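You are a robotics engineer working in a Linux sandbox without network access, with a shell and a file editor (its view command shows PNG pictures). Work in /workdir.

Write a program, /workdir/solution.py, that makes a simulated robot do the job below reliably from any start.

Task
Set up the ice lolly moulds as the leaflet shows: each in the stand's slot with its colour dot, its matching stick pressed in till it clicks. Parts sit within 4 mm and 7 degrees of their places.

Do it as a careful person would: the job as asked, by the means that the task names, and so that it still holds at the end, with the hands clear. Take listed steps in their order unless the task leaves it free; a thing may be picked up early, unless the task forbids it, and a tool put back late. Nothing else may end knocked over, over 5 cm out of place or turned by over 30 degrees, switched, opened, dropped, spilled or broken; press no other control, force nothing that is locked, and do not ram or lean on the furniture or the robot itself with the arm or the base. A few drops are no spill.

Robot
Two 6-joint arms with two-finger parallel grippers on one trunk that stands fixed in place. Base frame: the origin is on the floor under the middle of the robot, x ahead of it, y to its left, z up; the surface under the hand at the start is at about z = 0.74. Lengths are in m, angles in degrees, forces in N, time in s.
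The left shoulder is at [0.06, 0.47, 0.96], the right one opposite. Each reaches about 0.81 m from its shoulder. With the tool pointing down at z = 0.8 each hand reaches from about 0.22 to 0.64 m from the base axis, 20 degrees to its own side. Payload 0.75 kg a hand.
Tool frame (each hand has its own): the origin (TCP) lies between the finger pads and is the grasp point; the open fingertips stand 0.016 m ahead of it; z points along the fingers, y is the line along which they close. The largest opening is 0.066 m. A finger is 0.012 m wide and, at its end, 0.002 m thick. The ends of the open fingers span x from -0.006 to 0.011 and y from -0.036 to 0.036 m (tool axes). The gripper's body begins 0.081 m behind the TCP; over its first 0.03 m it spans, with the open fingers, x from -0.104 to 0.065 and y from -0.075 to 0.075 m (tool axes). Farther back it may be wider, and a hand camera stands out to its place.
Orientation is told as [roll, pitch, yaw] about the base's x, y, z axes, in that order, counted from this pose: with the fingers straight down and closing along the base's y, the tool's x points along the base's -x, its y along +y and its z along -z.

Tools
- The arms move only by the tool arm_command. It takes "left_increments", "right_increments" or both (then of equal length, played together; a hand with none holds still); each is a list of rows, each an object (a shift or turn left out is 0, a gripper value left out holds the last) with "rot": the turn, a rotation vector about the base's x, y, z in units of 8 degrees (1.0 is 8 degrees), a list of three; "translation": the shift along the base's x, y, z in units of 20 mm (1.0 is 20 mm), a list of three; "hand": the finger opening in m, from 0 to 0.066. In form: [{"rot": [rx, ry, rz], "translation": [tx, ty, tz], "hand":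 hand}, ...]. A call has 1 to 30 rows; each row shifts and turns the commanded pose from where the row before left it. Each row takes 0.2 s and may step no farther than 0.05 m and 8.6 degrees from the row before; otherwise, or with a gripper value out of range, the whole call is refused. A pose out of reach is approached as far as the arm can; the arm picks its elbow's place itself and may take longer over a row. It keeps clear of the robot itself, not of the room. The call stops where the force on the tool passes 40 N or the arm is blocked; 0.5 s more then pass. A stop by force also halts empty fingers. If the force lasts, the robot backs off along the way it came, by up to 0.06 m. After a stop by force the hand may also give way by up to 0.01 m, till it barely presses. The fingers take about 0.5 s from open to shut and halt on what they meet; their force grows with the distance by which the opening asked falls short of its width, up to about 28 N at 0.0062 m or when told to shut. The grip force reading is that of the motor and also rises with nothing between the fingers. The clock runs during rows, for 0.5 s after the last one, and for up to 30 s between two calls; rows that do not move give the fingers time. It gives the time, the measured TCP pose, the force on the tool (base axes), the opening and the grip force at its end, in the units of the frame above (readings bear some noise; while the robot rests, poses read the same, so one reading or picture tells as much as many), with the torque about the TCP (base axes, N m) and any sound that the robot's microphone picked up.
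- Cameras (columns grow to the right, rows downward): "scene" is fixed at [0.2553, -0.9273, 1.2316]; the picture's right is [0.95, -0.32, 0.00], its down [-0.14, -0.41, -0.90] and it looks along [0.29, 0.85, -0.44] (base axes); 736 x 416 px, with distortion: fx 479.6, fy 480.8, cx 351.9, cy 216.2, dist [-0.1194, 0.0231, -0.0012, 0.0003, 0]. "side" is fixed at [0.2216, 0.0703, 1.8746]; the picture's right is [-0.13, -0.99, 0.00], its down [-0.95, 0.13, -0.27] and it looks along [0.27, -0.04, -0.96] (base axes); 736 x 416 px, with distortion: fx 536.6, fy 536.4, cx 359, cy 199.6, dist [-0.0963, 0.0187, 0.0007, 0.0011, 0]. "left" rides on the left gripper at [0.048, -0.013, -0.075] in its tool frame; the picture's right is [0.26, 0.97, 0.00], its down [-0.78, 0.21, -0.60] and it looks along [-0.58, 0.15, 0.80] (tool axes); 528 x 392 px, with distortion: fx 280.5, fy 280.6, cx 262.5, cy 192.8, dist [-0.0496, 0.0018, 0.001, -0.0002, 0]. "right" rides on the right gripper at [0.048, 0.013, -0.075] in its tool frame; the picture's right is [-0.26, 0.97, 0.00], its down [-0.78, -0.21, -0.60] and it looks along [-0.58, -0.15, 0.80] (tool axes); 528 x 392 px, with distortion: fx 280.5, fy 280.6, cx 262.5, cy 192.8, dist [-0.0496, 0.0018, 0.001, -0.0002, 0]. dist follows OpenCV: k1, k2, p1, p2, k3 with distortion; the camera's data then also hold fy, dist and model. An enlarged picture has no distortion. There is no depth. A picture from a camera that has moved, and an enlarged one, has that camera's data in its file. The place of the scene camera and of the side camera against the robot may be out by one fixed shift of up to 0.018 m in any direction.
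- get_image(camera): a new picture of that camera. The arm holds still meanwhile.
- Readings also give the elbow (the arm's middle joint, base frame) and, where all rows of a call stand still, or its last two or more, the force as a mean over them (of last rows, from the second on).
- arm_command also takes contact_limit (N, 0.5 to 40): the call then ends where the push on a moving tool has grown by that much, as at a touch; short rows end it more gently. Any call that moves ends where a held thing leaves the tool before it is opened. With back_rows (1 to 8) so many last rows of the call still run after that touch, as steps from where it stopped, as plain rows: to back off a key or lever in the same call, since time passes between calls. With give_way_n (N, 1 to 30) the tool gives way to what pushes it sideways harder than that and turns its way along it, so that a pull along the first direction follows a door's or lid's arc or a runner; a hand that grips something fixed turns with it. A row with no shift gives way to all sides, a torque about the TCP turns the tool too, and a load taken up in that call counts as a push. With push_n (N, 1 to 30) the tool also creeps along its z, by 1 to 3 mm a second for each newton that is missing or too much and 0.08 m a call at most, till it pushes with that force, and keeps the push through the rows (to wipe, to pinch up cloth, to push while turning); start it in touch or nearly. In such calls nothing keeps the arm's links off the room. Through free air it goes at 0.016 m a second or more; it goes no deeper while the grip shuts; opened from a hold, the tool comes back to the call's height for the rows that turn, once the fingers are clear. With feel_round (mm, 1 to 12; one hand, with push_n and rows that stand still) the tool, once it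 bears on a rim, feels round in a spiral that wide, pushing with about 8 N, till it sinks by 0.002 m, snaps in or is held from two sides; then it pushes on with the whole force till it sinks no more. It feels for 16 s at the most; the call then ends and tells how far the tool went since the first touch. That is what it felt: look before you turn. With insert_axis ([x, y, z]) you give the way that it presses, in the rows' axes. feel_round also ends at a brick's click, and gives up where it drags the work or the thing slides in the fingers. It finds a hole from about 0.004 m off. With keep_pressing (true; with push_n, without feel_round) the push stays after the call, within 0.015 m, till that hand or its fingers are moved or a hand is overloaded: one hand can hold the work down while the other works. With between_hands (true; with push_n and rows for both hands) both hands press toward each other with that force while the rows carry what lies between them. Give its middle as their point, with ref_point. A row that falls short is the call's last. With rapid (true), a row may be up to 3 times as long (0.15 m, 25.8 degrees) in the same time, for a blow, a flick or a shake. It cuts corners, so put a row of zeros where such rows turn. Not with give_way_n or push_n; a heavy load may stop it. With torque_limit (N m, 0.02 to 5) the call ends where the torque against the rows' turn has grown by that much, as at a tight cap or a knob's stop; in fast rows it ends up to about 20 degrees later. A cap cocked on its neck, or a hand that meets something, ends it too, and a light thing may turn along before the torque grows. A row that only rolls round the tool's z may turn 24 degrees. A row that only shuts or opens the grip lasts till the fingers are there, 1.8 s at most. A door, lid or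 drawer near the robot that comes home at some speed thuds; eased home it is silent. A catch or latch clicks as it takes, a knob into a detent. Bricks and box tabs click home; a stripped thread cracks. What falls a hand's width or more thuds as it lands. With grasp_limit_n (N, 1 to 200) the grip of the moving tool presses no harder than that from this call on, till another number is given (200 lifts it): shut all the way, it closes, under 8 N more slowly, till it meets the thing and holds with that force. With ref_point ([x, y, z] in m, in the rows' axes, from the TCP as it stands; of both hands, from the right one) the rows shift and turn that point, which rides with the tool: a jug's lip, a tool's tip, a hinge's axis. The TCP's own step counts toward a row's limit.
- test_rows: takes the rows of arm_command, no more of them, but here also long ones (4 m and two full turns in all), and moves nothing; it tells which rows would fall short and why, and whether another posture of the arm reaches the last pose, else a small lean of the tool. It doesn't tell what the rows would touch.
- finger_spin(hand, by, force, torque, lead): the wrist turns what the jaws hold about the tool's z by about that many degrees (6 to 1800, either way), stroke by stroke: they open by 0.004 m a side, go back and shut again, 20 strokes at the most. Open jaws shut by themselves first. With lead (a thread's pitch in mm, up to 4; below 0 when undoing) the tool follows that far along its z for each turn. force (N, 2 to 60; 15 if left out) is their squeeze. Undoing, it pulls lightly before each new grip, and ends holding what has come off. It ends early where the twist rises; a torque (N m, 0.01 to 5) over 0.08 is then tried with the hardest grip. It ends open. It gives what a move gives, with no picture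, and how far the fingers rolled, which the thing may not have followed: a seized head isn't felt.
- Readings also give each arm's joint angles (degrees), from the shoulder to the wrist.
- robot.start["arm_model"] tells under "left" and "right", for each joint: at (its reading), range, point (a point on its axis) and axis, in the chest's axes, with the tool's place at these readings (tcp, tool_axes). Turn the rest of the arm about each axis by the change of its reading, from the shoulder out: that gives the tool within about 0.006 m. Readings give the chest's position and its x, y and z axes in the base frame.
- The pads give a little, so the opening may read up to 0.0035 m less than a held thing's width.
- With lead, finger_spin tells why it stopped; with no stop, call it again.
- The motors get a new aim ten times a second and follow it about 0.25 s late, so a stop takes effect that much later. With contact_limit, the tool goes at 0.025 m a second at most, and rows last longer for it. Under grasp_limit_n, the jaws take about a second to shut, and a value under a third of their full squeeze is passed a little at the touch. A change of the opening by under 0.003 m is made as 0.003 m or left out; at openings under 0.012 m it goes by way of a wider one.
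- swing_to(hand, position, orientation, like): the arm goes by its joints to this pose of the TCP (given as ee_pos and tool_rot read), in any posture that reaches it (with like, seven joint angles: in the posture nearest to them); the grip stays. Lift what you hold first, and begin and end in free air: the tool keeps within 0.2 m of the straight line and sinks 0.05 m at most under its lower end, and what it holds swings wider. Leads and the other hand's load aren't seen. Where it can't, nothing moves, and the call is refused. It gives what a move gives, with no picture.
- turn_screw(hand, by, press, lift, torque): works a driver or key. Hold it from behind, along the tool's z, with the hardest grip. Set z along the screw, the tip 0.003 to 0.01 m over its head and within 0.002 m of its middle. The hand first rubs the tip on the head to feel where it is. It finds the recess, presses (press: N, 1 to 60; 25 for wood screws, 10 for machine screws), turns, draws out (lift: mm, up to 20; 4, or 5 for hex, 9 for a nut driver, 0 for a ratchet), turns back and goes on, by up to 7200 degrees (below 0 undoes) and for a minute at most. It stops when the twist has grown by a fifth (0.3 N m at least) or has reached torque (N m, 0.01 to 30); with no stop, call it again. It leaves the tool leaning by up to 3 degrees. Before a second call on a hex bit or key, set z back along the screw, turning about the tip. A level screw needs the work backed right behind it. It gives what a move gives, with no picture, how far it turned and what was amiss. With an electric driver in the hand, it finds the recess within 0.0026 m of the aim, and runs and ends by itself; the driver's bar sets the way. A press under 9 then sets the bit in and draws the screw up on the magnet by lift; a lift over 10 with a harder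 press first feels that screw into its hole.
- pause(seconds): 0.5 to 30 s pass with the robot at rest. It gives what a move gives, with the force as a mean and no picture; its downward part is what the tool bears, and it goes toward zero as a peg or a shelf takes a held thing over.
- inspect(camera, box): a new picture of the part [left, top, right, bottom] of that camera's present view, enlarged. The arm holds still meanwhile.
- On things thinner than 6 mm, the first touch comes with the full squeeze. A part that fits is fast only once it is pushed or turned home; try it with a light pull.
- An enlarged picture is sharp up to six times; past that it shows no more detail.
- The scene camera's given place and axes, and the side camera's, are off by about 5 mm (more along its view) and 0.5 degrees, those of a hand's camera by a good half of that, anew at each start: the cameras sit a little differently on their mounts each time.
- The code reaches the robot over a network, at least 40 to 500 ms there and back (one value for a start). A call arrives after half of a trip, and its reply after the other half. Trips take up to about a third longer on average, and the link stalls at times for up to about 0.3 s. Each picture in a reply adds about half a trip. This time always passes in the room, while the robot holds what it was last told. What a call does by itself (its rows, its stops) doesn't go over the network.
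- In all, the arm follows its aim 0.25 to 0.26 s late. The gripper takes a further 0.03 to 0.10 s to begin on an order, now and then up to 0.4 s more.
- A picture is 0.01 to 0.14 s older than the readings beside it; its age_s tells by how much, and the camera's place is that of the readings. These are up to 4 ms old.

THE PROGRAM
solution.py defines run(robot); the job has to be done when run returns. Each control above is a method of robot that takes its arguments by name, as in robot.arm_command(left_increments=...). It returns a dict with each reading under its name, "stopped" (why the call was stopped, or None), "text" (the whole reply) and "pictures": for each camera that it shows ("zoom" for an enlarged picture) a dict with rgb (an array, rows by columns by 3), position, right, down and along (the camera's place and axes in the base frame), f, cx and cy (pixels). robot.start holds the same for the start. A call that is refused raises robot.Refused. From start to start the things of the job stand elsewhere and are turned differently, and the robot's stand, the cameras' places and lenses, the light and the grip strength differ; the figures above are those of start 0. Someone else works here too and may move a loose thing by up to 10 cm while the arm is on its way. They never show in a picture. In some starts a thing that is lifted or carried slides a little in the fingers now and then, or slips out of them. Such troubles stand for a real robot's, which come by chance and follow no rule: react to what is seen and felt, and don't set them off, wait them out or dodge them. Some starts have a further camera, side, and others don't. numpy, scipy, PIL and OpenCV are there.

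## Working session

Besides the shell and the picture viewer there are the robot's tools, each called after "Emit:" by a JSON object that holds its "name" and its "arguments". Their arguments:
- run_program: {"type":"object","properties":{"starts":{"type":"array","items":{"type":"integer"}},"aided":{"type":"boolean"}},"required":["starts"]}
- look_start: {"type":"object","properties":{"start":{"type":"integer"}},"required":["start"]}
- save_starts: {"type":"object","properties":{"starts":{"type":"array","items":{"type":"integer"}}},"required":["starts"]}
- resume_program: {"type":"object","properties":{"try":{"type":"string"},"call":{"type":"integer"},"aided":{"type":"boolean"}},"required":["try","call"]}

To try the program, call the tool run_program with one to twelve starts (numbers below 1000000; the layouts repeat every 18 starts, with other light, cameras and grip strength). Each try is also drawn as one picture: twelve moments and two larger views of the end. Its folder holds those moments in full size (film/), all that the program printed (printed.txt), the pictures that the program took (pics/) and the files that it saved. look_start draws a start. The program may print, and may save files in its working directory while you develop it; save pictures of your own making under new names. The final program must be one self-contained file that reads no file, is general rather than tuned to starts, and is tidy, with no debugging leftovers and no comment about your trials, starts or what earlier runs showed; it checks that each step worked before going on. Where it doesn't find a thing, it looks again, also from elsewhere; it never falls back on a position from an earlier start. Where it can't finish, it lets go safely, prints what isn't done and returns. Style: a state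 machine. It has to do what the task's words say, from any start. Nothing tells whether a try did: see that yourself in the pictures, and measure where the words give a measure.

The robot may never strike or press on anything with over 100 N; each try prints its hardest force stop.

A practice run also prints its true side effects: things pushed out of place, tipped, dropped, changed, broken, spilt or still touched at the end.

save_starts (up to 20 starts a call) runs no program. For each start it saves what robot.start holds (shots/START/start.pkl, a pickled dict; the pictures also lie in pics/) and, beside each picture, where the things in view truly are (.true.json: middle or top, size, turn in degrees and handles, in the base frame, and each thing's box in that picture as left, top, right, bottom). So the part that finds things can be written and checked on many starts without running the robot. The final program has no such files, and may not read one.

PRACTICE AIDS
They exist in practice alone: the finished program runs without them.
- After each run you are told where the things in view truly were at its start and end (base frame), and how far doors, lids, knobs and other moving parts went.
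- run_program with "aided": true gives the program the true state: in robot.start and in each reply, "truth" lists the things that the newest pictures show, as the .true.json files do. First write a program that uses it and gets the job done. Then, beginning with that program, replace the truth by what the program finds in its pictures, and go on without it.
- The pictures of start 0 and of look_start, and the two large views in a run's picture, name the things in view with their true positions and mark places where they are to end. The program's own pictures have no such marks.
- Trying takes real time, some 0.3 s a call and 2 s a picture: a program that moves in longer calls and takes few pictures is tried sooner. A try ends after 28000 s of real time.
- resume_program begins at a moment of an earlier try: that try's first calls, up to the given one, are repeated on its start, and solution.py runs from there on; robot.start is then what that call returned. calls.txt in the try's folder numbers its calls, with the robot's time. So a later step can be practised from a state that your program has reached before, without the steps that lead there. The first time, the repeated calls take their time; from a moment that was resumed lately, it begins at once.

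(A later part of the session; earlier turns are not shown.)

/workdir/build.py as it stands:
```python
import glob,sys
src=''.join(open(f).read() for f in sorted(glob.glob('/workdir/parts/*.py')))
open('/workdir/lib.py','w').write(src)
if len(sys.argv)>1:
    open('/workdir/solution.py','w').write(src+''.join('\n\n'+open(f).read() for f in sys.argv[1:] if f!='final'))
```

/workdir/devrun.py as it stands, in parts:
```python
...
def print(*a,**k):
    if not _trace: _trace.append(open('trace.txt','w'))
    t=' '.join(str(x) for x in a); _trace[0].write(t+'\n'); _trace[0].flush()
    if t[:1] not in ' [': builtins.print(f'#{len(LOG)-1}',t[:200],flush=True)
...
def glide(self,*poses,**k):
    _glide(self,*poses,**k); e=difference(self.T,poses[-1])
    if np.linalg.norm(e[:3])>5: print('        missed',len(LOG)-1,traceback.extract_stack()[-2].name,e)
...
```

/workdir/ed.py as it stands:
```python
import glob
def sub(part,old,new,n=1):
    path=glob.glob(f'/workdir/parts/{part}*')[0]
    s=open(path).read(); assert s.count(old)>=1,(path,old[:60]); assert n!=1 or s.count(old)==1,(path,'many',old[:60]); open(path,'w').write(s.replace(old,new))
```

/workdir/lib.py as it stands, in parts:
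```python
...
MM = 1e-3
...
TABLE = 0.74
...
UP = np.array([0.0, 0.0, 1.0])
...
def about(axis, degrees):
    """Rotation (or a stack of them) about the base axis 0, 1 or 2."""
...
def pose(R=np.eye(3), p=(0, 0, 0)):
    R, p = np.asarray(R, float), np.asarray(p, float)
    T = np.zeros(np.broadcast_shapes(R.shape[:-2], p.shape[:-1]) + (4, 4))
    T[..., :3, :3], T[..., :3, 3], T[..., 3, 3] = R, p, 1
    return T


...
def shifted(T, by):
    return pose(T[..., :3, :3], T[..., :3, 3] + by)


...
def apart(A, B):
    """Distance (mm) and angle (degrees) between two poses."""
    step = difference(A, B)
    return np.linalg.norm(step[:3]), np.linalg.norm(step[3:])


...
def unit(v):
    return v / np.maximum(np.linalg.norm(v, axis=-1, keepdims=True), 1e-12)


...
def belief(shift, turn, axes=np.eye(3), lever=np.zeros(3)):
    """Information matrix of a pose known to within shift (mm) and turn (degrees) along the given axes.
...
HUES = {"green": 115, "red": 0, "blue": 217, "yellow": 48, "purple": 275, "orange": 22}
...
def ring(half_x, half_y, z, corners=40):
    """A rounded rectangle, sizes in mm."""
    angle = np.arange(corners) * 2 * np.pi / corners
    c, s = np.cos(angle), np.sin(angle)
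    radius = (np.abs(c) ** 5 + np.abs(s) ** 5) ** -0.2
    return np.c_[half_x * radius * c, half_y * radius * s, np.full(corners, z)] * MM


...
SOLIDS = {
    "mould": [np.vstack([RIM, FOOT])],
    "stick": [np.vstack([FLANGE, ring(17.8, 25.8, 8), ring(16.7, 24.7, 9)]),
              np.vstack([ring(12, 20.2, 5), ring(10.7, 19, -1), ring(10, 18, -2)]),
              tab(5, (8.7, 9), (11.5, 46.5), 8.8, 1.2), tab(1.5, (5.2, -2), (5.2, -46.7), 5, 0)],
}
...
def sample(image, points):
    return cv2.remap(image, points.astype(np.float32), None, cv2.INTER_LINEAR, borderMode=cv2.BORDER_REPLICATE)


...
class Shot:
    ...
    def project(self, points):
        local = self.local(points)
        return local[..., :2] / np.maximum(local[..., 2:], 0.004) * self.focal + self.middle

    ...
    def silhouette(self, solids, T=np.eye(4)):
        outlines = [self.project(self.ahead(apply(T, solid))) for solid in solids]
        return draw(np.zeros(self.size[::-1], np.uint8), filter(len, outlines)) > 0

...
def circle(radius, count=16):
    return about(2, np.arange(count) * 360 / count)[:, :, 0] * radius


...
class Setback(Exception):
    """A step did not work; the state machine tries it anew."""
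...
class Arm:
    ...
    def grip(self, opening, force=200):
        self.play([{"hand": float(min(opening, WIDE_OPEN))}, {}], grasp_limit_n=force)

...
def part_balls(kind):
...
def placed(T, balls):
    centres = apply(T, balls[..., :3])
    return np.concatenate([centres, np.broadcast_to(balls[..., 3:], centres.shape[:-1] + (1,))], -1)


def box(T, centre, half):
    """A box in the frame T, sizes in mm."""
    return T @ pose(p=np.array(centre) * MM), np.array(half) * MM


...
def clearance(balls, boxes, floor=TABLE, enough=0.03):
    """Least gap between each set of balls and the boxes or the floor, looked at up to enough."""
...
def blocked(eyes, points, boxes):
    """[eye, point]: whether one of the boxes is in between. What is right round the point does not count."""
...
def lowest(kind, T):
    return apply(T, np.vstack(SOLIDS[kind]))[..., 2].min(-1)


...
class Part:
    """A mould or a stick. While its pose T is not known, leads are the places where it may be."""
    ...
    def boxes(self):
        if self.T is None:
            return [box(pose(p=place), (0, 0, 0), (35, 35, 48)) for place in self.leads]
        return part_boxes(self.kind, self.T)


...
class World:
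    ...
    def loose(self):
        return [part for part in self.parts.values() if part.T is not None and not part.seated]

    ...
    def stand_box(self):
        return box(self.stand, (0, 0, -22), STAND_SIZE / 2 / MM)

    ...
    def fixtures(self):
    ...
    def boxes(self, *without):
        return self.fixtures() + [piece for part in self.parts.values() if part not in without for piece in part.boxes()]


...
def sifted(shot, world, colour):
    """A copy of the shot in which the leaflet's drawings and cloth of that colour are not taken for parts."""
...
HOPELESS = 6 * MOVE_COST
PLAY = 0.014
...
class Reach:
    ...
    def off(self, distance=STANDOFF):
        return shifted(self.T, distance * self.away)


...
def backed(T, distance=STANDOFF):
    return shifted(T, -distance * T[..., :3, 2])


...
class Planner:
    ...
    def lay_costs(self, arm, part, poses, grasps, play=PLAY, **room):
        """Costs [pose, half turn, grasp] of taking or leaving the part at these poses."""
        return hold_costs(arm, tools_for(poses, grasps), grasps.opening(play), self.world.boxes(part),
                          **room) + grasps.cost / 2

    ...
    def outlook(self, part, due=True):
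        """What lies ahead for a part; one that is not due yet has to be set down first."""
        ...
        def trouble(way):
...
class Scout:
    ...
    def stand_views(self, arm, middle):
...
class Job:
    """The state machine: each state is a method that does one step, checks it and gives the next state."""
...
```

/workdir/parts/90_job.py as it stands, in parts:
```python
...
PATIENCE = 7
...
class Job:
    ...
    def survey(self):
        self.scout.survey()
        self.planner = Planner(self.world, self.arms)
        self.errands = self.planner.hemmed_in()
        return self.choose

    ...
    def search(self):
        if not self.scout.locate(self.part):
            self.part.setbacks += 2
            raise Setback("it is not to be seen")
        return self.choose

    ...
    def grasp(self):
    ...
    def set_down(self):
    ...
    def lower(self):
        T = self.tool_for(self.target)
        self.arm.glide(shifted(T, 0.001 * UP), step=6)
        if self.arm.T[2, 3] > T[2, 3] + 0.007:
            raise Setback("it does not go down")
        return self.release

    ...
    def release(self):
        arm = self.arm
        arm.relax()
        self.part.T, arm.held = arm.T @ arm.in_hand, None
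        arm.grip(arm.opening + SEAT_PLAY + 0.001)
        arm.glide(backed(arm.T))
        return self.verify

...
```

```bash
cd /workdir; sed -n '1,320p' parts/40_vision.py
```

```text
# ---------------------------------------------------------------- pictures and model fitting

def ramp(value, edge, width):
    return np.clip((value - edge) / width + 0.5, 0, 1)


def sample(image, points):
    return cv2.remap(image, points.astype(np.float32), None, cv2.INTER_LINEAR, borderMode=cv2.BORDER_REPLICATE)


def grown(mask, pixels):
    disc = cv2.getStructuringElement(cv2.MORPH_ELLIPSE, (2 * pixels + 1, 2 * pixels + 1))
    return cv2.dilate(mask.astype(np.uint8), disc) > 0


def draw(canvas, outlines, offset=(0, 0)):
    for points in outlines:
        hull = cv2.convexHull(np.clip(points - offset, -2e4, 2e4).astype(np.float32))
        cv2.fillConvexPoly(canvas, np.round(hull * 16).astype(np.int32), 1, shift=4)
    return canvas


def camera_pose(picture):
    u, _, vt = np.linalg.svd(np.array([picture["right"], picture["down"], picture["along"]]).T)
    return pose(u @ vt, picture["position"])


class Shot:
    """An undistorted picture with the pose of its camera, the solids known to be in the way (screens), and masks
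    of what may hide a part (blind) and of what may have its colour without being it (alike)."""

    def __init__(self, picture, gains=(1, 1, 1)):
        self.focal = np.array([picture["f"], picture.get("fy", picture["f"])])
        self.middle = np.array([picture["cx"], picture["cy"]])
        self.size = np.array(picture["rgb"].shape[1::-1])
        K = np.array([[self.focal[0], 0, self.middle[0]], [0, self.focal[1], self.middle[1]], [0, 0, 1]])
        distortion = np.array(picture.get("dist", np.zeros(5)), float)
        maps = cv2.initUndistortRectifyMap(K, distortion, None, K, tuple(map(int, self.size)), cv2.CV_32FC1)
        self.raw = cv2.remap(np.ascontiguousarray(picture["rgb"]), *maps, cv2.INTER_CUBIC,
                             borderMode=cv2.BORDER_REPLICATE)
        self.T, self.screens, self.alike = camera_pose(picture), [], np.zeros(self.raw.shape[:2], bool)
        self.develop(gains)

    def develop(self, gains):
        self.rgb = self.raw.astype(np.float32) / 255 * np.float32(gains)
        self.soft = cv2.GaussianBlur(np.sqrt(self.rgb + 0.02), (0, 0), 0.6)
        self.hue, self.saturation, self.value = cv2.split(cv2.cvtColor(self.rgb, cv2.COLOR_RGB2HSV))
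        wood = (np.abs(self.hue - 32) < 12) & (np.abs(self.saturation - 0.4) < 0.17) & (self.value > 0.25)
        self.wood_saturation = np.clip(np.median(self.saturation[wood]), 0.3, 0.45) if wood.sum() > 3000 else 0.38
        self.blind = (self.value < 0.3) & (self.saturation * self.value < 0.085)
        self.tints = {}

    def local(self, points):
        return (np.asarray(points) - self.T[:3, 3]) @ self.T[:3, :3]

    def project(self, points):
        local = self.local(points)
        return local[..., :2] / np.maximum(local[..., 2:], 0.004) * self.focal + self.middle

    def shows(self, points, border=3):
        pixels = self.project(points)
        inside = (pixels > border) & (pixels < self.size - 1 - border)
        return inside.all(-1) & (self.local(points)[..., 2] > 0.02)

    def on_level(self, pixels, height):
        """Where the rays through the pixels meet the level plane at that height."""
        flat = (np.asarray(pixels) - self.middle) / self.focal
        rays = np.concatenate([flat, np.ones_like(flat[..., :1])], -1) @ self.T[:3, :3].T
        return self.T[:3, 3] + rays * (height - self.T[2, 3]) / np.minimum(rays[..., 2:], -0.02)

    def ahead(self, solid):
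        """What is in front of the camera of a convex solid."""
        depth = self.local(solid)[:, 2:] - 0.01
        front = depth[:, 0] > 0
        share = depth[front, None] / (depth[front, None] - depth[~front])
        cuts = solid[front, None] + share * (solid[~front] - solid[front, None])
        return np.vstack([solid[front], cuts.reshape(-1, 3)])

    def silhouette(self, solids, T=np.eye(4)):
        outlines = [self.project(self.ahead(apply(T, solid))) for solid in solids]
        return draw(np.zeros(self.size[::-1], np.uint8), filter(len, outlines)) > 0

    def tint(self, colour):
        """How much each pixel looks like the plastic of that colour, from 0 to 1."""
        if colour not in self.tints:
            below, above = {"red": (25, 12), "orange": (10, 14), "yellow": (12, 20), "blue": (17, 28)}.get(
                colour, (30, 35))
            warm = self.wood_saturation + 0.22
            least = {"red": 0.4, "orange": warm, "yellow": warm - 0.04, "blue": 0.42}.get(colour, 0.3)
            off = wrapped(self.hue - HUES[colour])
            self.tints[colour] = (ramp(off, -below, 5) * ramp(-off, -above, 5) * ramp(self.saturation, least, 0.16)
                                  * ramp(self.saturation * self.value, 0.06, 0.04)).astype(np.float32)
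        return self.tints[colour]

    def own(self, colour):
        return self.tint(colour) * ~self.alike

    def allowing_for(self, alike, screens=()):
        other = copy.copy(self)
        other.alike, other.screens = self.alike | alike, self.screens + list(screens)
        return other

    def with_twin(self, kind, T):
        """A copy that allows for another part of the colour sought, at pose T."""
        return self.allowing_for(grown(self.silhouette(SOLIDS[kind], T), 4),
                                 [faces(apply(T, solid)) for solid in SOLIDS[kind]])


def white_balance(shots, solid, otherwise):
    """Gains that make the brightest nearly neutral things white, those of that solid alone if one is given."""
    pixels = np.vstack([cv2.blur(shot.raw, (5, 5))[... if solid is None else shot.silhouette([solid])].reshape(-1, 3)[::7]
                        for shot in shots]) / 255
    least, most = pixels.min(1), pixels.max(1)
    pale = (most < 0.96) & (least > 0.55 * most) & (least > 0.35)
    if pale.sum() < 500:
        return otherwise
    white = pixels[pale & (least >= np.percentile(least[pale], 80 if solid is None else 30))]
    return np.clip(np.median(white[:, 1:2] / white, 0), 0.85, 1.2)


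def strung(shot, T, loop):
    """Points evenly along a closed convex loop at pose T. Rows: point, pixel, outward normal in the picture."""
    pixels = shot.project(apply(T, loop))
    sides = np.roll(pixels, -1, 0) - pixels
    normals = unit(sides[:, ::-1] * [1, -1])
    normals *= np.sign((normals * (pixels - pixels.mean(0))).sum())
    marks = np.r_[0, np.cumsum(np.linalg.norm(sides, axis=1))]
    count = int(np.clip(marks[-1] / 2.5, 8, 200))
    place = np.interp(marks[-1] * np.arange(count) / count, marks, np.arange(len(marks))) % len(sides)
    side, share = place.astype(int), (place % 1)[:, None]
    points = loop[side] * (1 - share) + np.roll(loop, -1, 0)[side] * share
    return np.c_[points, shot.project(apply(T, points)), normals[side]]


def outline(shot, T, solid):
    order = cv2.convexHull(shot.project(apply(T, solid)).astype(np.float32), returnPoints=False)[:, 0]
    return strung(shot, T, solid[order])


def depth_in(loop, pixels):
    """How deep the pixels lie inside a strung loop."""
    return ((loop[:, 3:5] * loop[:, 5:7]).sum(1) - pixels @ loop[:, 5:7].T).min(1)


def screened(eye, points, hulls, margin):
    """Which points have one of the convex hulls, grown by the margin, between them and the eye."""
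    hidden = np.zeros(len(points), bool)
    for planes in hulls:
        near, far = (at @ planes[:, :3].T + planes[:, 3] - margin for at in (eye, points))
        share = near / np.where(near == far, 1e-12, near - far)
        enter = np.where(near > 0, np.where(far < 0, share, np.inf), 0).max(1)
        hidden |= enter < np.where((near <= 0) & (far > 0), share, 1).min(1)
    return hidden


def in_sight(shot, points):
    return shot.shows(points, 4) & ~screened(shot.T[:3, 3], points, shot.screens, 0.0005)


def lines_of(shot, shape, T):
    """The strung edges of a shape that the shot can show, with their sort: 0 outline, 1 crease, 2 step into shade."""
    eye, outlines = apply(inverse(T), shot.T[None, :3, 3])[0], [outline(shot, T, solid) for solid in SHAPES[shape]]
    creases = [strung(shot, T, loop) for loop in CREASES[shape]]
    lines = np.vstack(outlines + [line[np.abs([depth_in(loop, line[:, 3:5]) for loop in outlines]).min(0) > 2.5]
                                  for line in creases])
    inner = np.max([depth_in(loop, lines[:, 3:5] + 2 * lines[:, 5:7]) for loop in outlines], 0) > -1.5
    lines = np.c_[lines, inner][~screened(eye, lines[:, :3], FACES[shape], -0.0003)]
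    if "mould" in shape and unit(eye - RIM.mean(0))[2] > 0.25:
        mouth, floor = strung(shot, T, MOUTH), strung(shot, T, INNER_FLOOR)
        hollow = np.vstack([mouth, floor[depth_in(mouth, floor[:, 3:5]) > 2.5]])
        lines = np.vstack([lines, np.c_[hollow, np.full(len(hollow), 2)]])
    return lines[in_sight(shot, apply(T, lines[:, :3]))]


def find_edges(shot, image, T, points, normals, reach, least, blind):
    """Look along each normal for the place where image drops, short of what is blind. Rows: point, pixel, normal."""
    inside = shot.shows(apply(T, points), 2)
    points, normals = points[inside], normals[inside]
    if not len(points):
        return np.zeros((0, 7))
    pixels, steps = shot.project(apply(T, points)), np.arange(-reach - 2.5, reach + 2.6, 0.5)
    total = np.cumsum(sample(image, pixels[:, None] + steps[:, None] * normals[:, None]), 1)
    drop, offsets = (2 * total[:, 4:-4] - total[:, :-8] - total[:, 8:]) / 4, steps[4:-4] + 0.25
    best = np.argmax(np.minimum(drop, 3 * least) * np.exp(-0.5 * (offsets / reach) ** 2) + 0.5 * drop, 1)
    strong = (drop[np.arange(len(best)), best] > least) & (np.abs(offsets[best]) < reach)
    pixels = pixels + offsets[best, None] * normals
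    fine = np.arange(-2, 2.1, 0.25)
    colours = sample(shot.rgb, pixels[:, None] + fine[:, None] * normals[:, None])
    slope = np.square(colours[:, 4:] - colours[:, :-4]).sum(-1) ** 2 + 1e-12
    pixels = pixels + (slope @ fine[2:-2] / slope.sum(1))[:, None] * normals
    strong &= ((pixels > 3) & (pixels < shot.size - 4)).all(1)
    hidden = sample(blind.view(np.uint8), pixels[:, None] + np.array([[1.5], [3.5]]) * normals[:, None]).any(1)
    return np.c_[points, pixels, normals][strong & ~hidden]


@dataclass
class Fit:
    T: np.ndarray
    information: np.ndarray
    support: int
    score: float = 0.0
    length: float = 0.0

    @property
    def gain(self):
        return (2 * self.score - 1) * self.length


def fit_pose(shot, measure, start, prior, reaches, expected=None):
    """Robust fit of a pose to the edges that measure(T, reach) finds, drawn toward the expected pose by prior."""
    T, information, support = start, np.zeros((6, 6)), 0
    expected = start if expected is None else expected
    for reach in reaches:
        edges = measure(T, reach)
        points, pixels, normals = edges[:, :3], edges[:, 3:5], edges[:, 5:7]
        scale = max(0.6, reach / 4)
        for _ in range(3):
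            world = apply(T, points)
            local = shot.local(world)
            depth = np.maximum(local[:, 2:], 0.004)
            error = ((shot.project(world) - pixels) * normals).sum(1)
            across = normals * shot.focal / depth
            pull = np.c_[across, -(across * local[:, :2]).sum(1, keepdims=True) / depth] @ shot.T[:3, :3].T
            J = np.c_[pull * MM, np.cross(world - T[:3, 3], pull) * DEG]
            weight = 1 / (1 + (error / scale) ** 2) / (2.5 * scale) ** 2
            information = J.T @ (J * weight[:, None])
            step = np.linalg.solve(information + prior, -J.T @ (weight * error) - prior @ difference(T, expected))
            T, support = nudged(T, step), int((np.abs(error) < 1.5 * scale).sum())
    return Fit(T, information, support)


def finger_fit(shot, opening):
    """Pose of the tool from its fingers' edges; the shot's camera pose is to be given in the tool frame."""
    darkness, nothing = -np.log(np.maximum(shot.value, 0.25)), np.zeros_like(shot.blind)

    def measure(T, reach):
        lines = np.vstack([outline(shot, T, finger) for finger in fingers(opening, FINGER_SECTIONS[:2])])
        ends = lines[lines[:, 2] > -0.012]
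        return find_edges(shot, darkness, T, ends[:, :3], ends[:, 5:], reach, 0.2, nothing)

    starts = [pose(p=np.array(shift) * MM) for shift in itertools.product((-3, 3), (-2, 2), (0,))]
    return max((fit_pose(shot, measure, start, belief([3] * 3, [0.25] * 3), (12, 8, 5, 3, 3), np.eye(4))
                for start in starts), key=lambda fit: fit.support)


def level_edges(shot, image, T, points, outward, reach, least, blind):
    """find_edges for points on level edges, whose outward directions are given in the thing's frame."""
    pixels = shot.project(apply(T, points))
    along = shot.project(apply(T, points + np.cross(UP, outward) * 1e-4)) - pixels
    normals = unit(along[:, ::-1] * [1, -1])
    normals *= np.sign(((shot.project(apply(T, points + outward * 1e-4)) - pixels) * normals).sum(1))[:, None]
    return find_edges(shot, image, T, points, normals, reach, least, blind)


def rectangle_rim(half_x, half_y, z):
    """Points round a level rectangle and their outward directions."""
    points, outward = [], []
    for way in np.array([[1.0, 0, 0], [-1, 0, 0], [0, 1, 0], [0, -1, 0]]):
        half = np.array([half_x, half_y, 0])
        along = np.cross(UP, way) * half
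        share = np.linspace(-0.94, 0.94, int(np.linalg.norm(along) / 0.003))
        points.append(way * half + share[:, None] * along + z * UP)
        outward.append(np.tile(way, (len(share), 1)))
    return np.vstack(points), np.vstack(outward)


def circle(radius, count=16):
    return about(2, np.arange(count) * 360 / count)[:, :, 0] * radius


def facing(shot, T, points, outward):
    """Cosine between each outward direction and the way to the camera."""
    return (unit(apply(inverse(T), shot.T[None, :3, 3]) - points) * outward).sum(1)


def dots_in(shot):
    """Small coloured spots on white: (colour, pixel)."""
    found = []
    for colour in HUES:
        count, labels, stats, centres = cv2.connectedComponentsWithStats((shot.tint(colour) > 0.5).astype(np.uint8))
        for k in range(1, count):
            width, height, area = stats[k, 2:]
            if 12 < area < 2500 and area > 0.5 * width * height:
                around = centres[k] + circle(1)[None, :, :2] * (np.array([width, height]) / 2 + 2.5)
                if np.median(sample(shot.saturation, around)) < 0.22 and np.median(sample(shot.value, around)) > 0.3:
                    found.append((colour, centres[k]))
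    return found


def dot_row(shot):
    """The stand's row of dots from left to right, if at least three show: (colour, place)."""
    dots, white = dots_in(shot), cv2.GaussianBlur(shot.rgb.min(2), (0, 0), 0.6)
    places = np.array([shot.on_level(pixel, STAND_TOP) for _, pixel in dots]).reshape(-1, 3)

    def neighbours(a, b):
        """Whether they are a slot apart with blank white between them, unlike the leaflet's drawings."""
        pitch = places[b] - places[a]
        if pitch[1] > 0 or abs(np.linalg.norm(pitch) - 0.052) > 0.009 or places[a, 0] > 0.78:
            return False
        strip = sample(white, shot.project(places[a] + np.linspace(0.3, 0.7, 11)[:, None, None] * pitch + circle(0.003, 4)))
        return strip.min() > max(0.8 * strip.max(), 0.25)

    best = []
    for first, second in itertools.permutations(range(len(dots)), 2):
        row = [first]
        while neighbours(row[-1], second) and dots[second][0] not in [dots[k][0] for k in row]:
            miss = np.linalg.norm(places - (2 * places[second] - places[row[-1]]), axis=1)
            row, second = row + [second], miss.argmin() if miss.min() < 0.007 else second
        best = max(best, row, key=len)
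    return [(dots[k][0], places[k]) for k in best] if len(best) >= 3 else []


def dots_near(shot, order, stand, within):
    """The stand's dots that show about where they should: (place on the stand, pixel)."""
    return [(DOTS[k], pixel) for colour, pixel in dots_in(shot) for k in [order.index(colour)]
            if np.linalg.norm(shot.on_level(pixel, stand[2, 3]) - apply(stand, DOTS)[k]) < within]
```

```bash
cd /workdir; sed -n '364,420p' parts/40_vision.py; cat > lint.py <<'EOF'
import ast,re,sys,collections
src=open('lib.py').read(); tree=ast.parse(src)
for i,l in enumerate(src.split('\n'),1):
    if len(l)>120: print('long',i,len(l),l.strip()[:60])
loads=collections.Counter()
for n in ast.walk(tree):
    if isinstance(n,ast.Name) and isinstance(n.ctx,ast.Load): loads[n.id]+=1
    if isinstance(n,ast.Attribute) and isinstance(n.ctx,ast.Load): loads[n.attr]+=1
defs=collections.Counter()
for n in tree.body:
    if isinstance(n,(ast.Import,ast.ImportFrom)):
        for a in n.names:
            if not loads[a.asname or a.name]: print('unused import',a.name)
    if isinstance(n,(ast.FunctionDef,ast.ClassDef)): defs[n.name]+=1
    if isinstance(n,ast.Assign):
        for t in ast.walk(n.targets[0]):
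            if isinstance(t,ast.Name):
                defs[t.id]+=1
                if not loads[t.id]: print('unused const',t.id)
print('dups',[k for k,v in defs.items() if v>1])
for n in ast.walk(tree):
    if isinstance(n,(ast.FunctionDef,ast.ClassDef)) and not loads[n.name] and not n.name.startswith('__'): print('unused def',n.name)
    if isinstance(n,ast.Attribute) and isinstance(n.ctx,ast.Store) and not loads[n.attr]: print('unused attr',n.attr)
    if isinstance(n,ast.ClassDef):
        for b in n.body:
            if isinstance(b,ast.AnnAssign) and not loads[b.target.id]: print('unused field',b.target.id)
    if isinstance(n,ast.FunctionDef):
        used={x.id for x in ast.walk(n) if isinstance(x,ast.Name) and isinstance(x.ctx,ast.Load)}
        for a in n.args.args:
            if a.arg not in used and a.arg!='self': print('unused arg',n.name,a.arg)
        for x in ast.walk(n):
            if isinstance(x,ast.Name) and isinstance(x.ctx,ast.Store) and x.id not in used and x.id!='_': print('unused local',n.name,x.id)
        sh=({a.arg for a in n.args.args}|{x.id for x in ast.walk(n) if isinstance(x,ast.Name) and isinstance(x.ctx,ast.Store)})&set(defs)
        if sh: print('shadows',n.name,sh)
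print('no docstring:',[n.name for n in ast.walk(tree) if isinstance(n,(ast.FunctionDef,ast.ClassDef)) and not ast.get_docstring(n) and n.end_lineno-n.lineno>7])
EOF
python lint.py
```

```text
def match_lines(shot, colour, cover, lines, reach):
    """For each strung point: how far out its likeliest edge lies (NaN for none), whether the picture bears the point
    out (1), does not (0) or shows the colour running on past it (-1), and whether it is hidden."""
    pixels, normals, sort = lines[:, None, 3:5], lines[:, None, 5:7], lines[:, 7].astype(int)
    steps = np.arange(-reach - 1.5, reach + 1.6, 0.5)
    across, along = pixels + steps[:, None] * normals, 1.2 * normals[..., ::-1] * [1, -1]
    one, two = sample(shot.soft, across + along), sample(shot.soft, across - along)
    rise = ((one + two)[:, 4:] - (one + two)[:, :-4]) / 4
    slopes, skew = np.linalg.norm(rise, axis=-1), np.linalg.norm(one - two, axis=-1)[:, 3:-3] / 2.4
    before, slope, after, offsets = slopes[:, :-2], slopes[:, 1:-1], slopes[:, 2:], steps[3:-3]
    tints = sample(shot.tint(colour), across)
    inside, either = tints[:, :-6], np.maximum(tints[:, :-6], tints[:, 6:])
    outside = tints[:, 6:] * (1 - sample(shot.alike.view(np.uint8), across[:, 6:]))
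    likely = np.choose(sort[:, None], [(0.35 + 0.65 * inside) * (1 - 0.85 * outside), 0.6 * either,
                                       (0.35 + 0.65 * either) * (rise.sum(-1)[:, 1:-1] > 0)])
    peak = (slope >= before) & (slope > after) & (slope > 0.006) & (skew < 0.7 * slope)
    merit = peak * likely * slope / (slope + 0.03) * np.exp(-0.5 * (offsets / reach) ** 2)
    best = np.arange(len(lines)), merit.argmax(1)
    offset = offsets[best[1]] + (after - before)[best] / np.maximum(2 * slope - before - after, 1e-9)[best] / 4
    borne_out = ((merit > 0.03) | ((inside - tints[:, 6:] > 0.7) & (sort[:, None] == 0)))[:, np.abs(offsets) <= 1].any(1)
    leak = (sort == 0) & (outside[:, -4:].min(1) > 0.5)
    found = merit[best] > 0.03
    covered = sample(cover, pixels + ((offset * found)[:, None] + [-2.5, 2.5])[..., None] * normals) > 0.5
    hidden = np.choose(sort, [covered[:, 0] & (inside.max(1) < 0.5), covered.any(1), False])
    return np.where(found, offset, np.nan), np.where(leak, -1, borne_out), hidden


def part_fit(shot, shape, colour, start, prior, reaches, cover, expected=None):
    """Fit a part's edges. The score tells what share of them the picture bears out, and length is theirs in mm."""
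    tint = shot.tint(colour)
    cover = (cover & (tint < 0.5)).astype(np.float32)

    def measure(T, reach):
        lines = lines_of(shot, shape, T)
        if not len(lines):
            return lines
        offset, _, hidden = match_lines(shot, colour, cover, lines, reach)
        lines[:, 3:5] += offset[:, None] * lines[:, 5:7]
        return lines[np.isfinite(offset) & ~hidden]

    fit = fit_pose(shot, measure, start, prior, reaches, expected)
    lines, face = lines_of(shot, shape, fit.T), shot.silhouette(SHAPES[shape], fit.T) & (cover < 0.5)
    if len(lines) and face.any():
        _, verdicts, hidden = match_lines(shot, colour, cover, lines, 2)
        weight = np.where(lines[:, 7] == 1, 0.5, 1) * ~hidden
        fit.score = weight @ verdicts / max(weight.sum(), 10) * min(0.4 + 1.2 * tint[face].mean(), 1)
        fit.length = weight.sum() * 2.5 * shot.local(fit.T[:3, 3])[2] / shot.focal[0] / MM
    return fit


def best_fit(shot, shape, colour, starts, prior, cover, expected=None):
    """The best of the fits from each start, looking both close to it and widely round it."""
    return max((part_fit(shot, shape, colour, start, prior, reaches, cover, expected) for start in starts
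                for reaches in ((4, 3, 2, 2), (16, 12, 8, 6, 4, 3, 2, 2))), key=lambda fit: fit.gain)
long 366 122 pixels = np.vstack([cv2.blur(shot.raw, (5, 5))[... if solid 
long 555 124 strip = sample(white, shot.project(places[a] + np.linspace(0
long 637 121 borne_out = ((merit > 0.03) | ((inside - tints[:, 6:] > 0.7)
long 1041 123 parts: dict = field(default_factory=lambda: {(kind, colour):
long 1106 121 return self.fixtures() + [piece for part in self.parts.value
long 1147 122 hole, around = [(mask / mask.sum()).astype(np.float32) for m
long 1187 122 heaps.append(box(pose(about(2, yaw), (*np.array(centre) * MM
long 1645 121 if part.kind == "stick" and clearance(placed(part.T, part_ba
long 1807 122 costs += 6 * blocked(eyes, target + np.vstack([circle(0.015,
long 2012 127 costs = costs + 5 * np.exp(-np.square(np.linalg.norm(unit(ey
long 2026 121 last, shots = part.leads[:1], [sifted(self.apart_from_partne
long 2202 121 costs = planner.lay_costs(arm, part, outlook.stops, grasp)[.
dups []
shadows ring {'corners'}
shadows tab {'corners'}
shadows fingers {'box', 'corners'}
unused local dots_in labels
no docstring: ['Fit', 'World', '__init__', '__init__', '__init__', 'stand_views', 'grasp', 'set_down', 'trouble']
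```

```bash
cd /workdir; cat > e3.py <<'EOF'
from ed import sub
sub('00','''"""Set up the ice lolly moulds: every mould into the slot with its dot, then every stick pressed home."""
import copy
''','''"""Set up the ice lolly moulds: every mould into the slot with its dot, then every stick pressed home.

The hands' cameras look over the table, and the arms are calibrated on the stand. Each part is then found by fitting
its shape to the pictures, picked up, regrasped on the table or from hand to hand where need be, and put in its place.
Job, at the end of this file, is the state machine that runs these steps and checks each of them.

Lengths are in m unless mm is stated, angles in degrees. Poses are 4 x 4 matrices in the base frame; most functions
also take stacks of them.
"""
import contextlib
import copy
''')
c='''def circle(radius, count=16):
    return about(2, np.arange(count) * 360 / count)[:, :, 0] * radius


'''
sub('40',c,''); sub('10','def belief(',c+'def belief(')
sub('30','def ring(half_x, half_y, z, corners=40):','def ring(half_x, half_y, z, count=40):')
sub('30','np.arange(corners) * 2 * np.pi / corners','np.arange(count) * 2 * np.pi / count')
sub('30','np.full(corners, z)','np.full(count, z)')
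sub('30','    corners = []\n','    points = []\n'); sub('30','        corners += [np.c_','        points += [np.c_'); sub('30','return np.vstack(corners) * MM','return np.vstack(points) * MM')
sub('30','''    corners = np.array([(x, y, z) for z, *box in sections for x in box[:2] for y in box[2:]]) * MM
    return [(corners + [0''','''    points = np.array([(x, y, z) for z, *bounds in sections for x in bounds[:2] for y in bounds[2:]]) * MM
    return [(points + [0''')
sub('40','count, labels, stats, centres','count, _, stats, centres')
sub('40','''    pixels = np.vstack([cv2.blur(shot.raw, (5, 5))[... if solid is None else shot.silhouette([solid])].reshape(-1, 3)[::7]
                        for shot in shots]) / 255
''','''    areas = [cv2.blur(shot.raw, (5, 5))[... if solid is None else shot.silhouette([solid])] for shot in shots]
    pixels = np.vstack([area.reshape(-1, 3)[::7] for area in areas]) / 255
''')
sub('40','''        strip = sample(white, shot.project(places[a] + np.linspace(0.3, 0.7, 11)[:, None, None] * pitch + circle(0.003, 4)))
''','''        gap = places[a] + np.linspace(0.3, 0.7, 11)[:, None, None] * pitch + circle(0.003, 4)
        strip = sample(white, shot.project(gap))
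''')
sub('40','''    borne_out = ((merit > 0.03) | ((inside - tints[:, 6:] > 0.7) & (sort[:, None] == 0)))[:, np.abs(offsets) <= 1].any(1)
''','''    colour_ends = (inside - tints[:, 6:] > 0.7) & (sort[:, None] == 0)
    borne_out = ((merit > 0.03) | colour_ends)[:, np.abs(offsets) <= 1].any(1)
''')
sub('40','''class Fit:
''','''class Fit:
    """A fitted pose, how well it is known, and how many edge points agree with it."""
''')
sub('60','''class World:
    parts: dict = field(default_factory=lambda: {(kind, colour): Part(kind, colour) for kind in SOLIDS for colour in HUES})
''','''class World:
    """What is known of the table: the parts, the stand with the order of its dots, and what else is in the way."""
    parts: dict = field(default_factory=lambda: {key: Part(*key) for key in itertools.product(SOLIDS, HUES)})
''')
sub('60','''        return self.fixtures() + [piece for part in self.parts.values() if part not in without for piece in part.boxes()]''',
'''        return sum((part.boxes() for part in self.parts.values() if part not in without), self.fixtures())''')
sub('65','''    hole, around = [(mask / mask.sum()).astype(np.float32) for mask in (radius < 0.0058, np.abs(radius - 0.011) < 0.0022)]
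''','''    hole, around = [(mask / mask.sum()).astype(np.float32)
                    for mask in (radius < 0.0058, np.abs(radius - 0.011) < 0.0022)]
''')
sub('65','''        heaps.append(box(pose(about(2, yaw), (*np.array(centre) * MM, TABLE)), (0, 0, 21), (*np.array(size) / 2 + 4, 21)))
''','''        foot = pose(about(2, yaw), (*np.array(centre) * MM, TABLE))
        heaps.append(box(foot, (0, 0, 21), (*np.array(size) / 2 + 4, 21)))
''')
sub('65','''        best = [guess for k, guess in enumerate(guesses) if guess.gain > 0 and guess.quality > 0.4 and sum(
            other.kind == guess.kind and apart(other.T, guess.T)[0] < 40 for other in guesses[:k]) < 2]
        guesses = best
''','''        guesses = [guess for k, guess in enumerate(guesses) if guess.gain > 0 and guess.quality > 0.4 and sum(
            other.kind == guess.kind and apart(other.T, guess.T)[0] < 40 for other in guesses[:k]) < 2]
''')
sub('70','''        for part in world.loose():
            if part.kind == "stick" and clearance(placed(part.T, part_balls("stick")), [world.stand_box()], 0, 1) < 0.13:
''','''        for part in world.loose():
            to_stand = clearance(placed(part.T, part_balls(part.kind)), [world.stand_box()], 0, 1)
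            if part.kind == "stick" and to_stand < 0.13:
''')
sub('70','''        def trouble(way):
''','''        def trouble(way):
            """Cost of what the hand or the part would rub against on this way."""
''')
sub('75','''        costs += 6 * blocked(eyes, target + np.vstack([circle(0.015, 4), circle(0.04, 8)]), self.world.fixtures()).mean(1)
''','''        patch = target + np.vstack([circle(0.015, 4), circle(0.04, 8)])
        costs += 6 * blocked(eyes, patch, self.world.fixtures()).mean(1)
''')
sub('80','''            costs = costs + 5 * np.exp(-np.square(np.linalg.norm(unit(eyes - place) - unit(eyes[best] - place), axis=1) / 0.5))
''','''            aside = np.linalg.norm(unit(eyes - place) - unit(eyes[best] - place), axis=1)
            costs = costs + 5 * np.exp(-np.square(aside / 0.5))
''')
sub('80','''        last, shots = part.leads[:1], [sifted(''','''        last = part.leads[:1]
        shots = [sifted(''')
sub('80','''    def stand_views(self, arm, middle):
''','''    def stand_views(self, arm, middle):
        """Close pictures of this arm's half of the stand."""
''')
sub('90','''        costs = planner.lay_costs(arm, part, outlook.stops, grasp)[..., 0] + np.minimum(outlook.lying, HOPELESS)[:, None]
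''','''        costs = planner.lay_costs(arm, part, outlook.stops, grasp)[..., 0]
        costs += np.minimum(outlook.lying, HOPELESS)[:, None]
''')
sub('90','''    def survey(self):
''','''    def survey(self):
        """Find the stand, the parts and what else is on the table."""
''')
sub('90','''    def search(self):
''','''    def search(self):
        """Look for a part that has not been found yet, or has gone from where it was."""
''')
sub('90','''    def grasp(self):
''','''    def grasp(self):
        """See that the part is still there, take it and lift it clear."""
''')
sub('90','''    def set_down(self):
''','''    def set_down(self):
        """Leave the part on the free table in front, to take it again in a better grasp."""
''')
sub('90','''    def lower(self):
''','''    def lower(self):
        """Take the part down the rest of the way and check that it has got there."""
''')
sub('90','''    def release(self):
''','''    def release(self):
        """Let go of the part in its place and back off."""
''')
sub('90','''    def report(self):
''','''    def let_go(self):
        """With no free way to the table, lower what is held until it touches and open the fingers there."""
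        for arm in self.arms.values():
            if arm.held:
                height, arm.held = lowest(arm.held.kind, arm.T @ arm.in_hand) - TABLE, None
                with contextlib.suppress(Stopped):
                    arm.glide(shifted(arm.T, -height * UP), contact_limit=20)
                arm.grip(arm.opening + PLAY)
                arm.glide(backed(arm.T))
        return self.report

    def report(self):
        """Print what is not done."""
''')
sub('90','''(Setback, self.robot.Refused, ValueError, np.linalg.LinAlgError) as trouble''','''(Setback, self.robot.Refused, ValueError, IndexError, cv2.error) as trouble''')
sub('90','''        if not self.part or state == self.recover:
            self.setbacks += 1
        if state == self.finish:
            return self.report
''','''        if not self.part or self.part.setbacks > PATIENCE or state == self.recover:
            self.setbacks += 1
        if state in (self.finish, self.let_go):
            return self.let_go if state == self.finish else self.report
''')
EOF
python e3.py; python build.py devrun.py; python lint.py; python -c "import numpy as np; print(np.__version__, issubclass(np.linalg.LinAlgError, ValueError))"; grep -n "self.leave\|def leave" parts/90_job.py
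```

```text
dups []
no docstring: ['__init__', '__init__', '__init__']
2.3.5 True
190:        return self.leave(self.tool_for(stop))
202:        self.leave(self.tool_for(poses[costs.argmin()]))
206:    def leave(self, T):
```

```bash
cd /workdir; cat >> inject.py <<'EOF'
if _S==66:
    _mode=9; _insert=Job.insert
    def insert(self):
        if self.part.colour=='blue' and self.part.kind=='stick': raise Setback('INJECTED refusal')
        return _insert(self)
    Job.insert=insert
if _S==67:
    _mode=9
    def bad(self): raise Setback('INJECTED refusal')
    for n in ('aim','set_down','put_back'):
        setattr(Job,n,type(bad)(bad.__code__,globals(),n))
EOF
python build.py devrun.py inject.py
```

```text
(no output)
```

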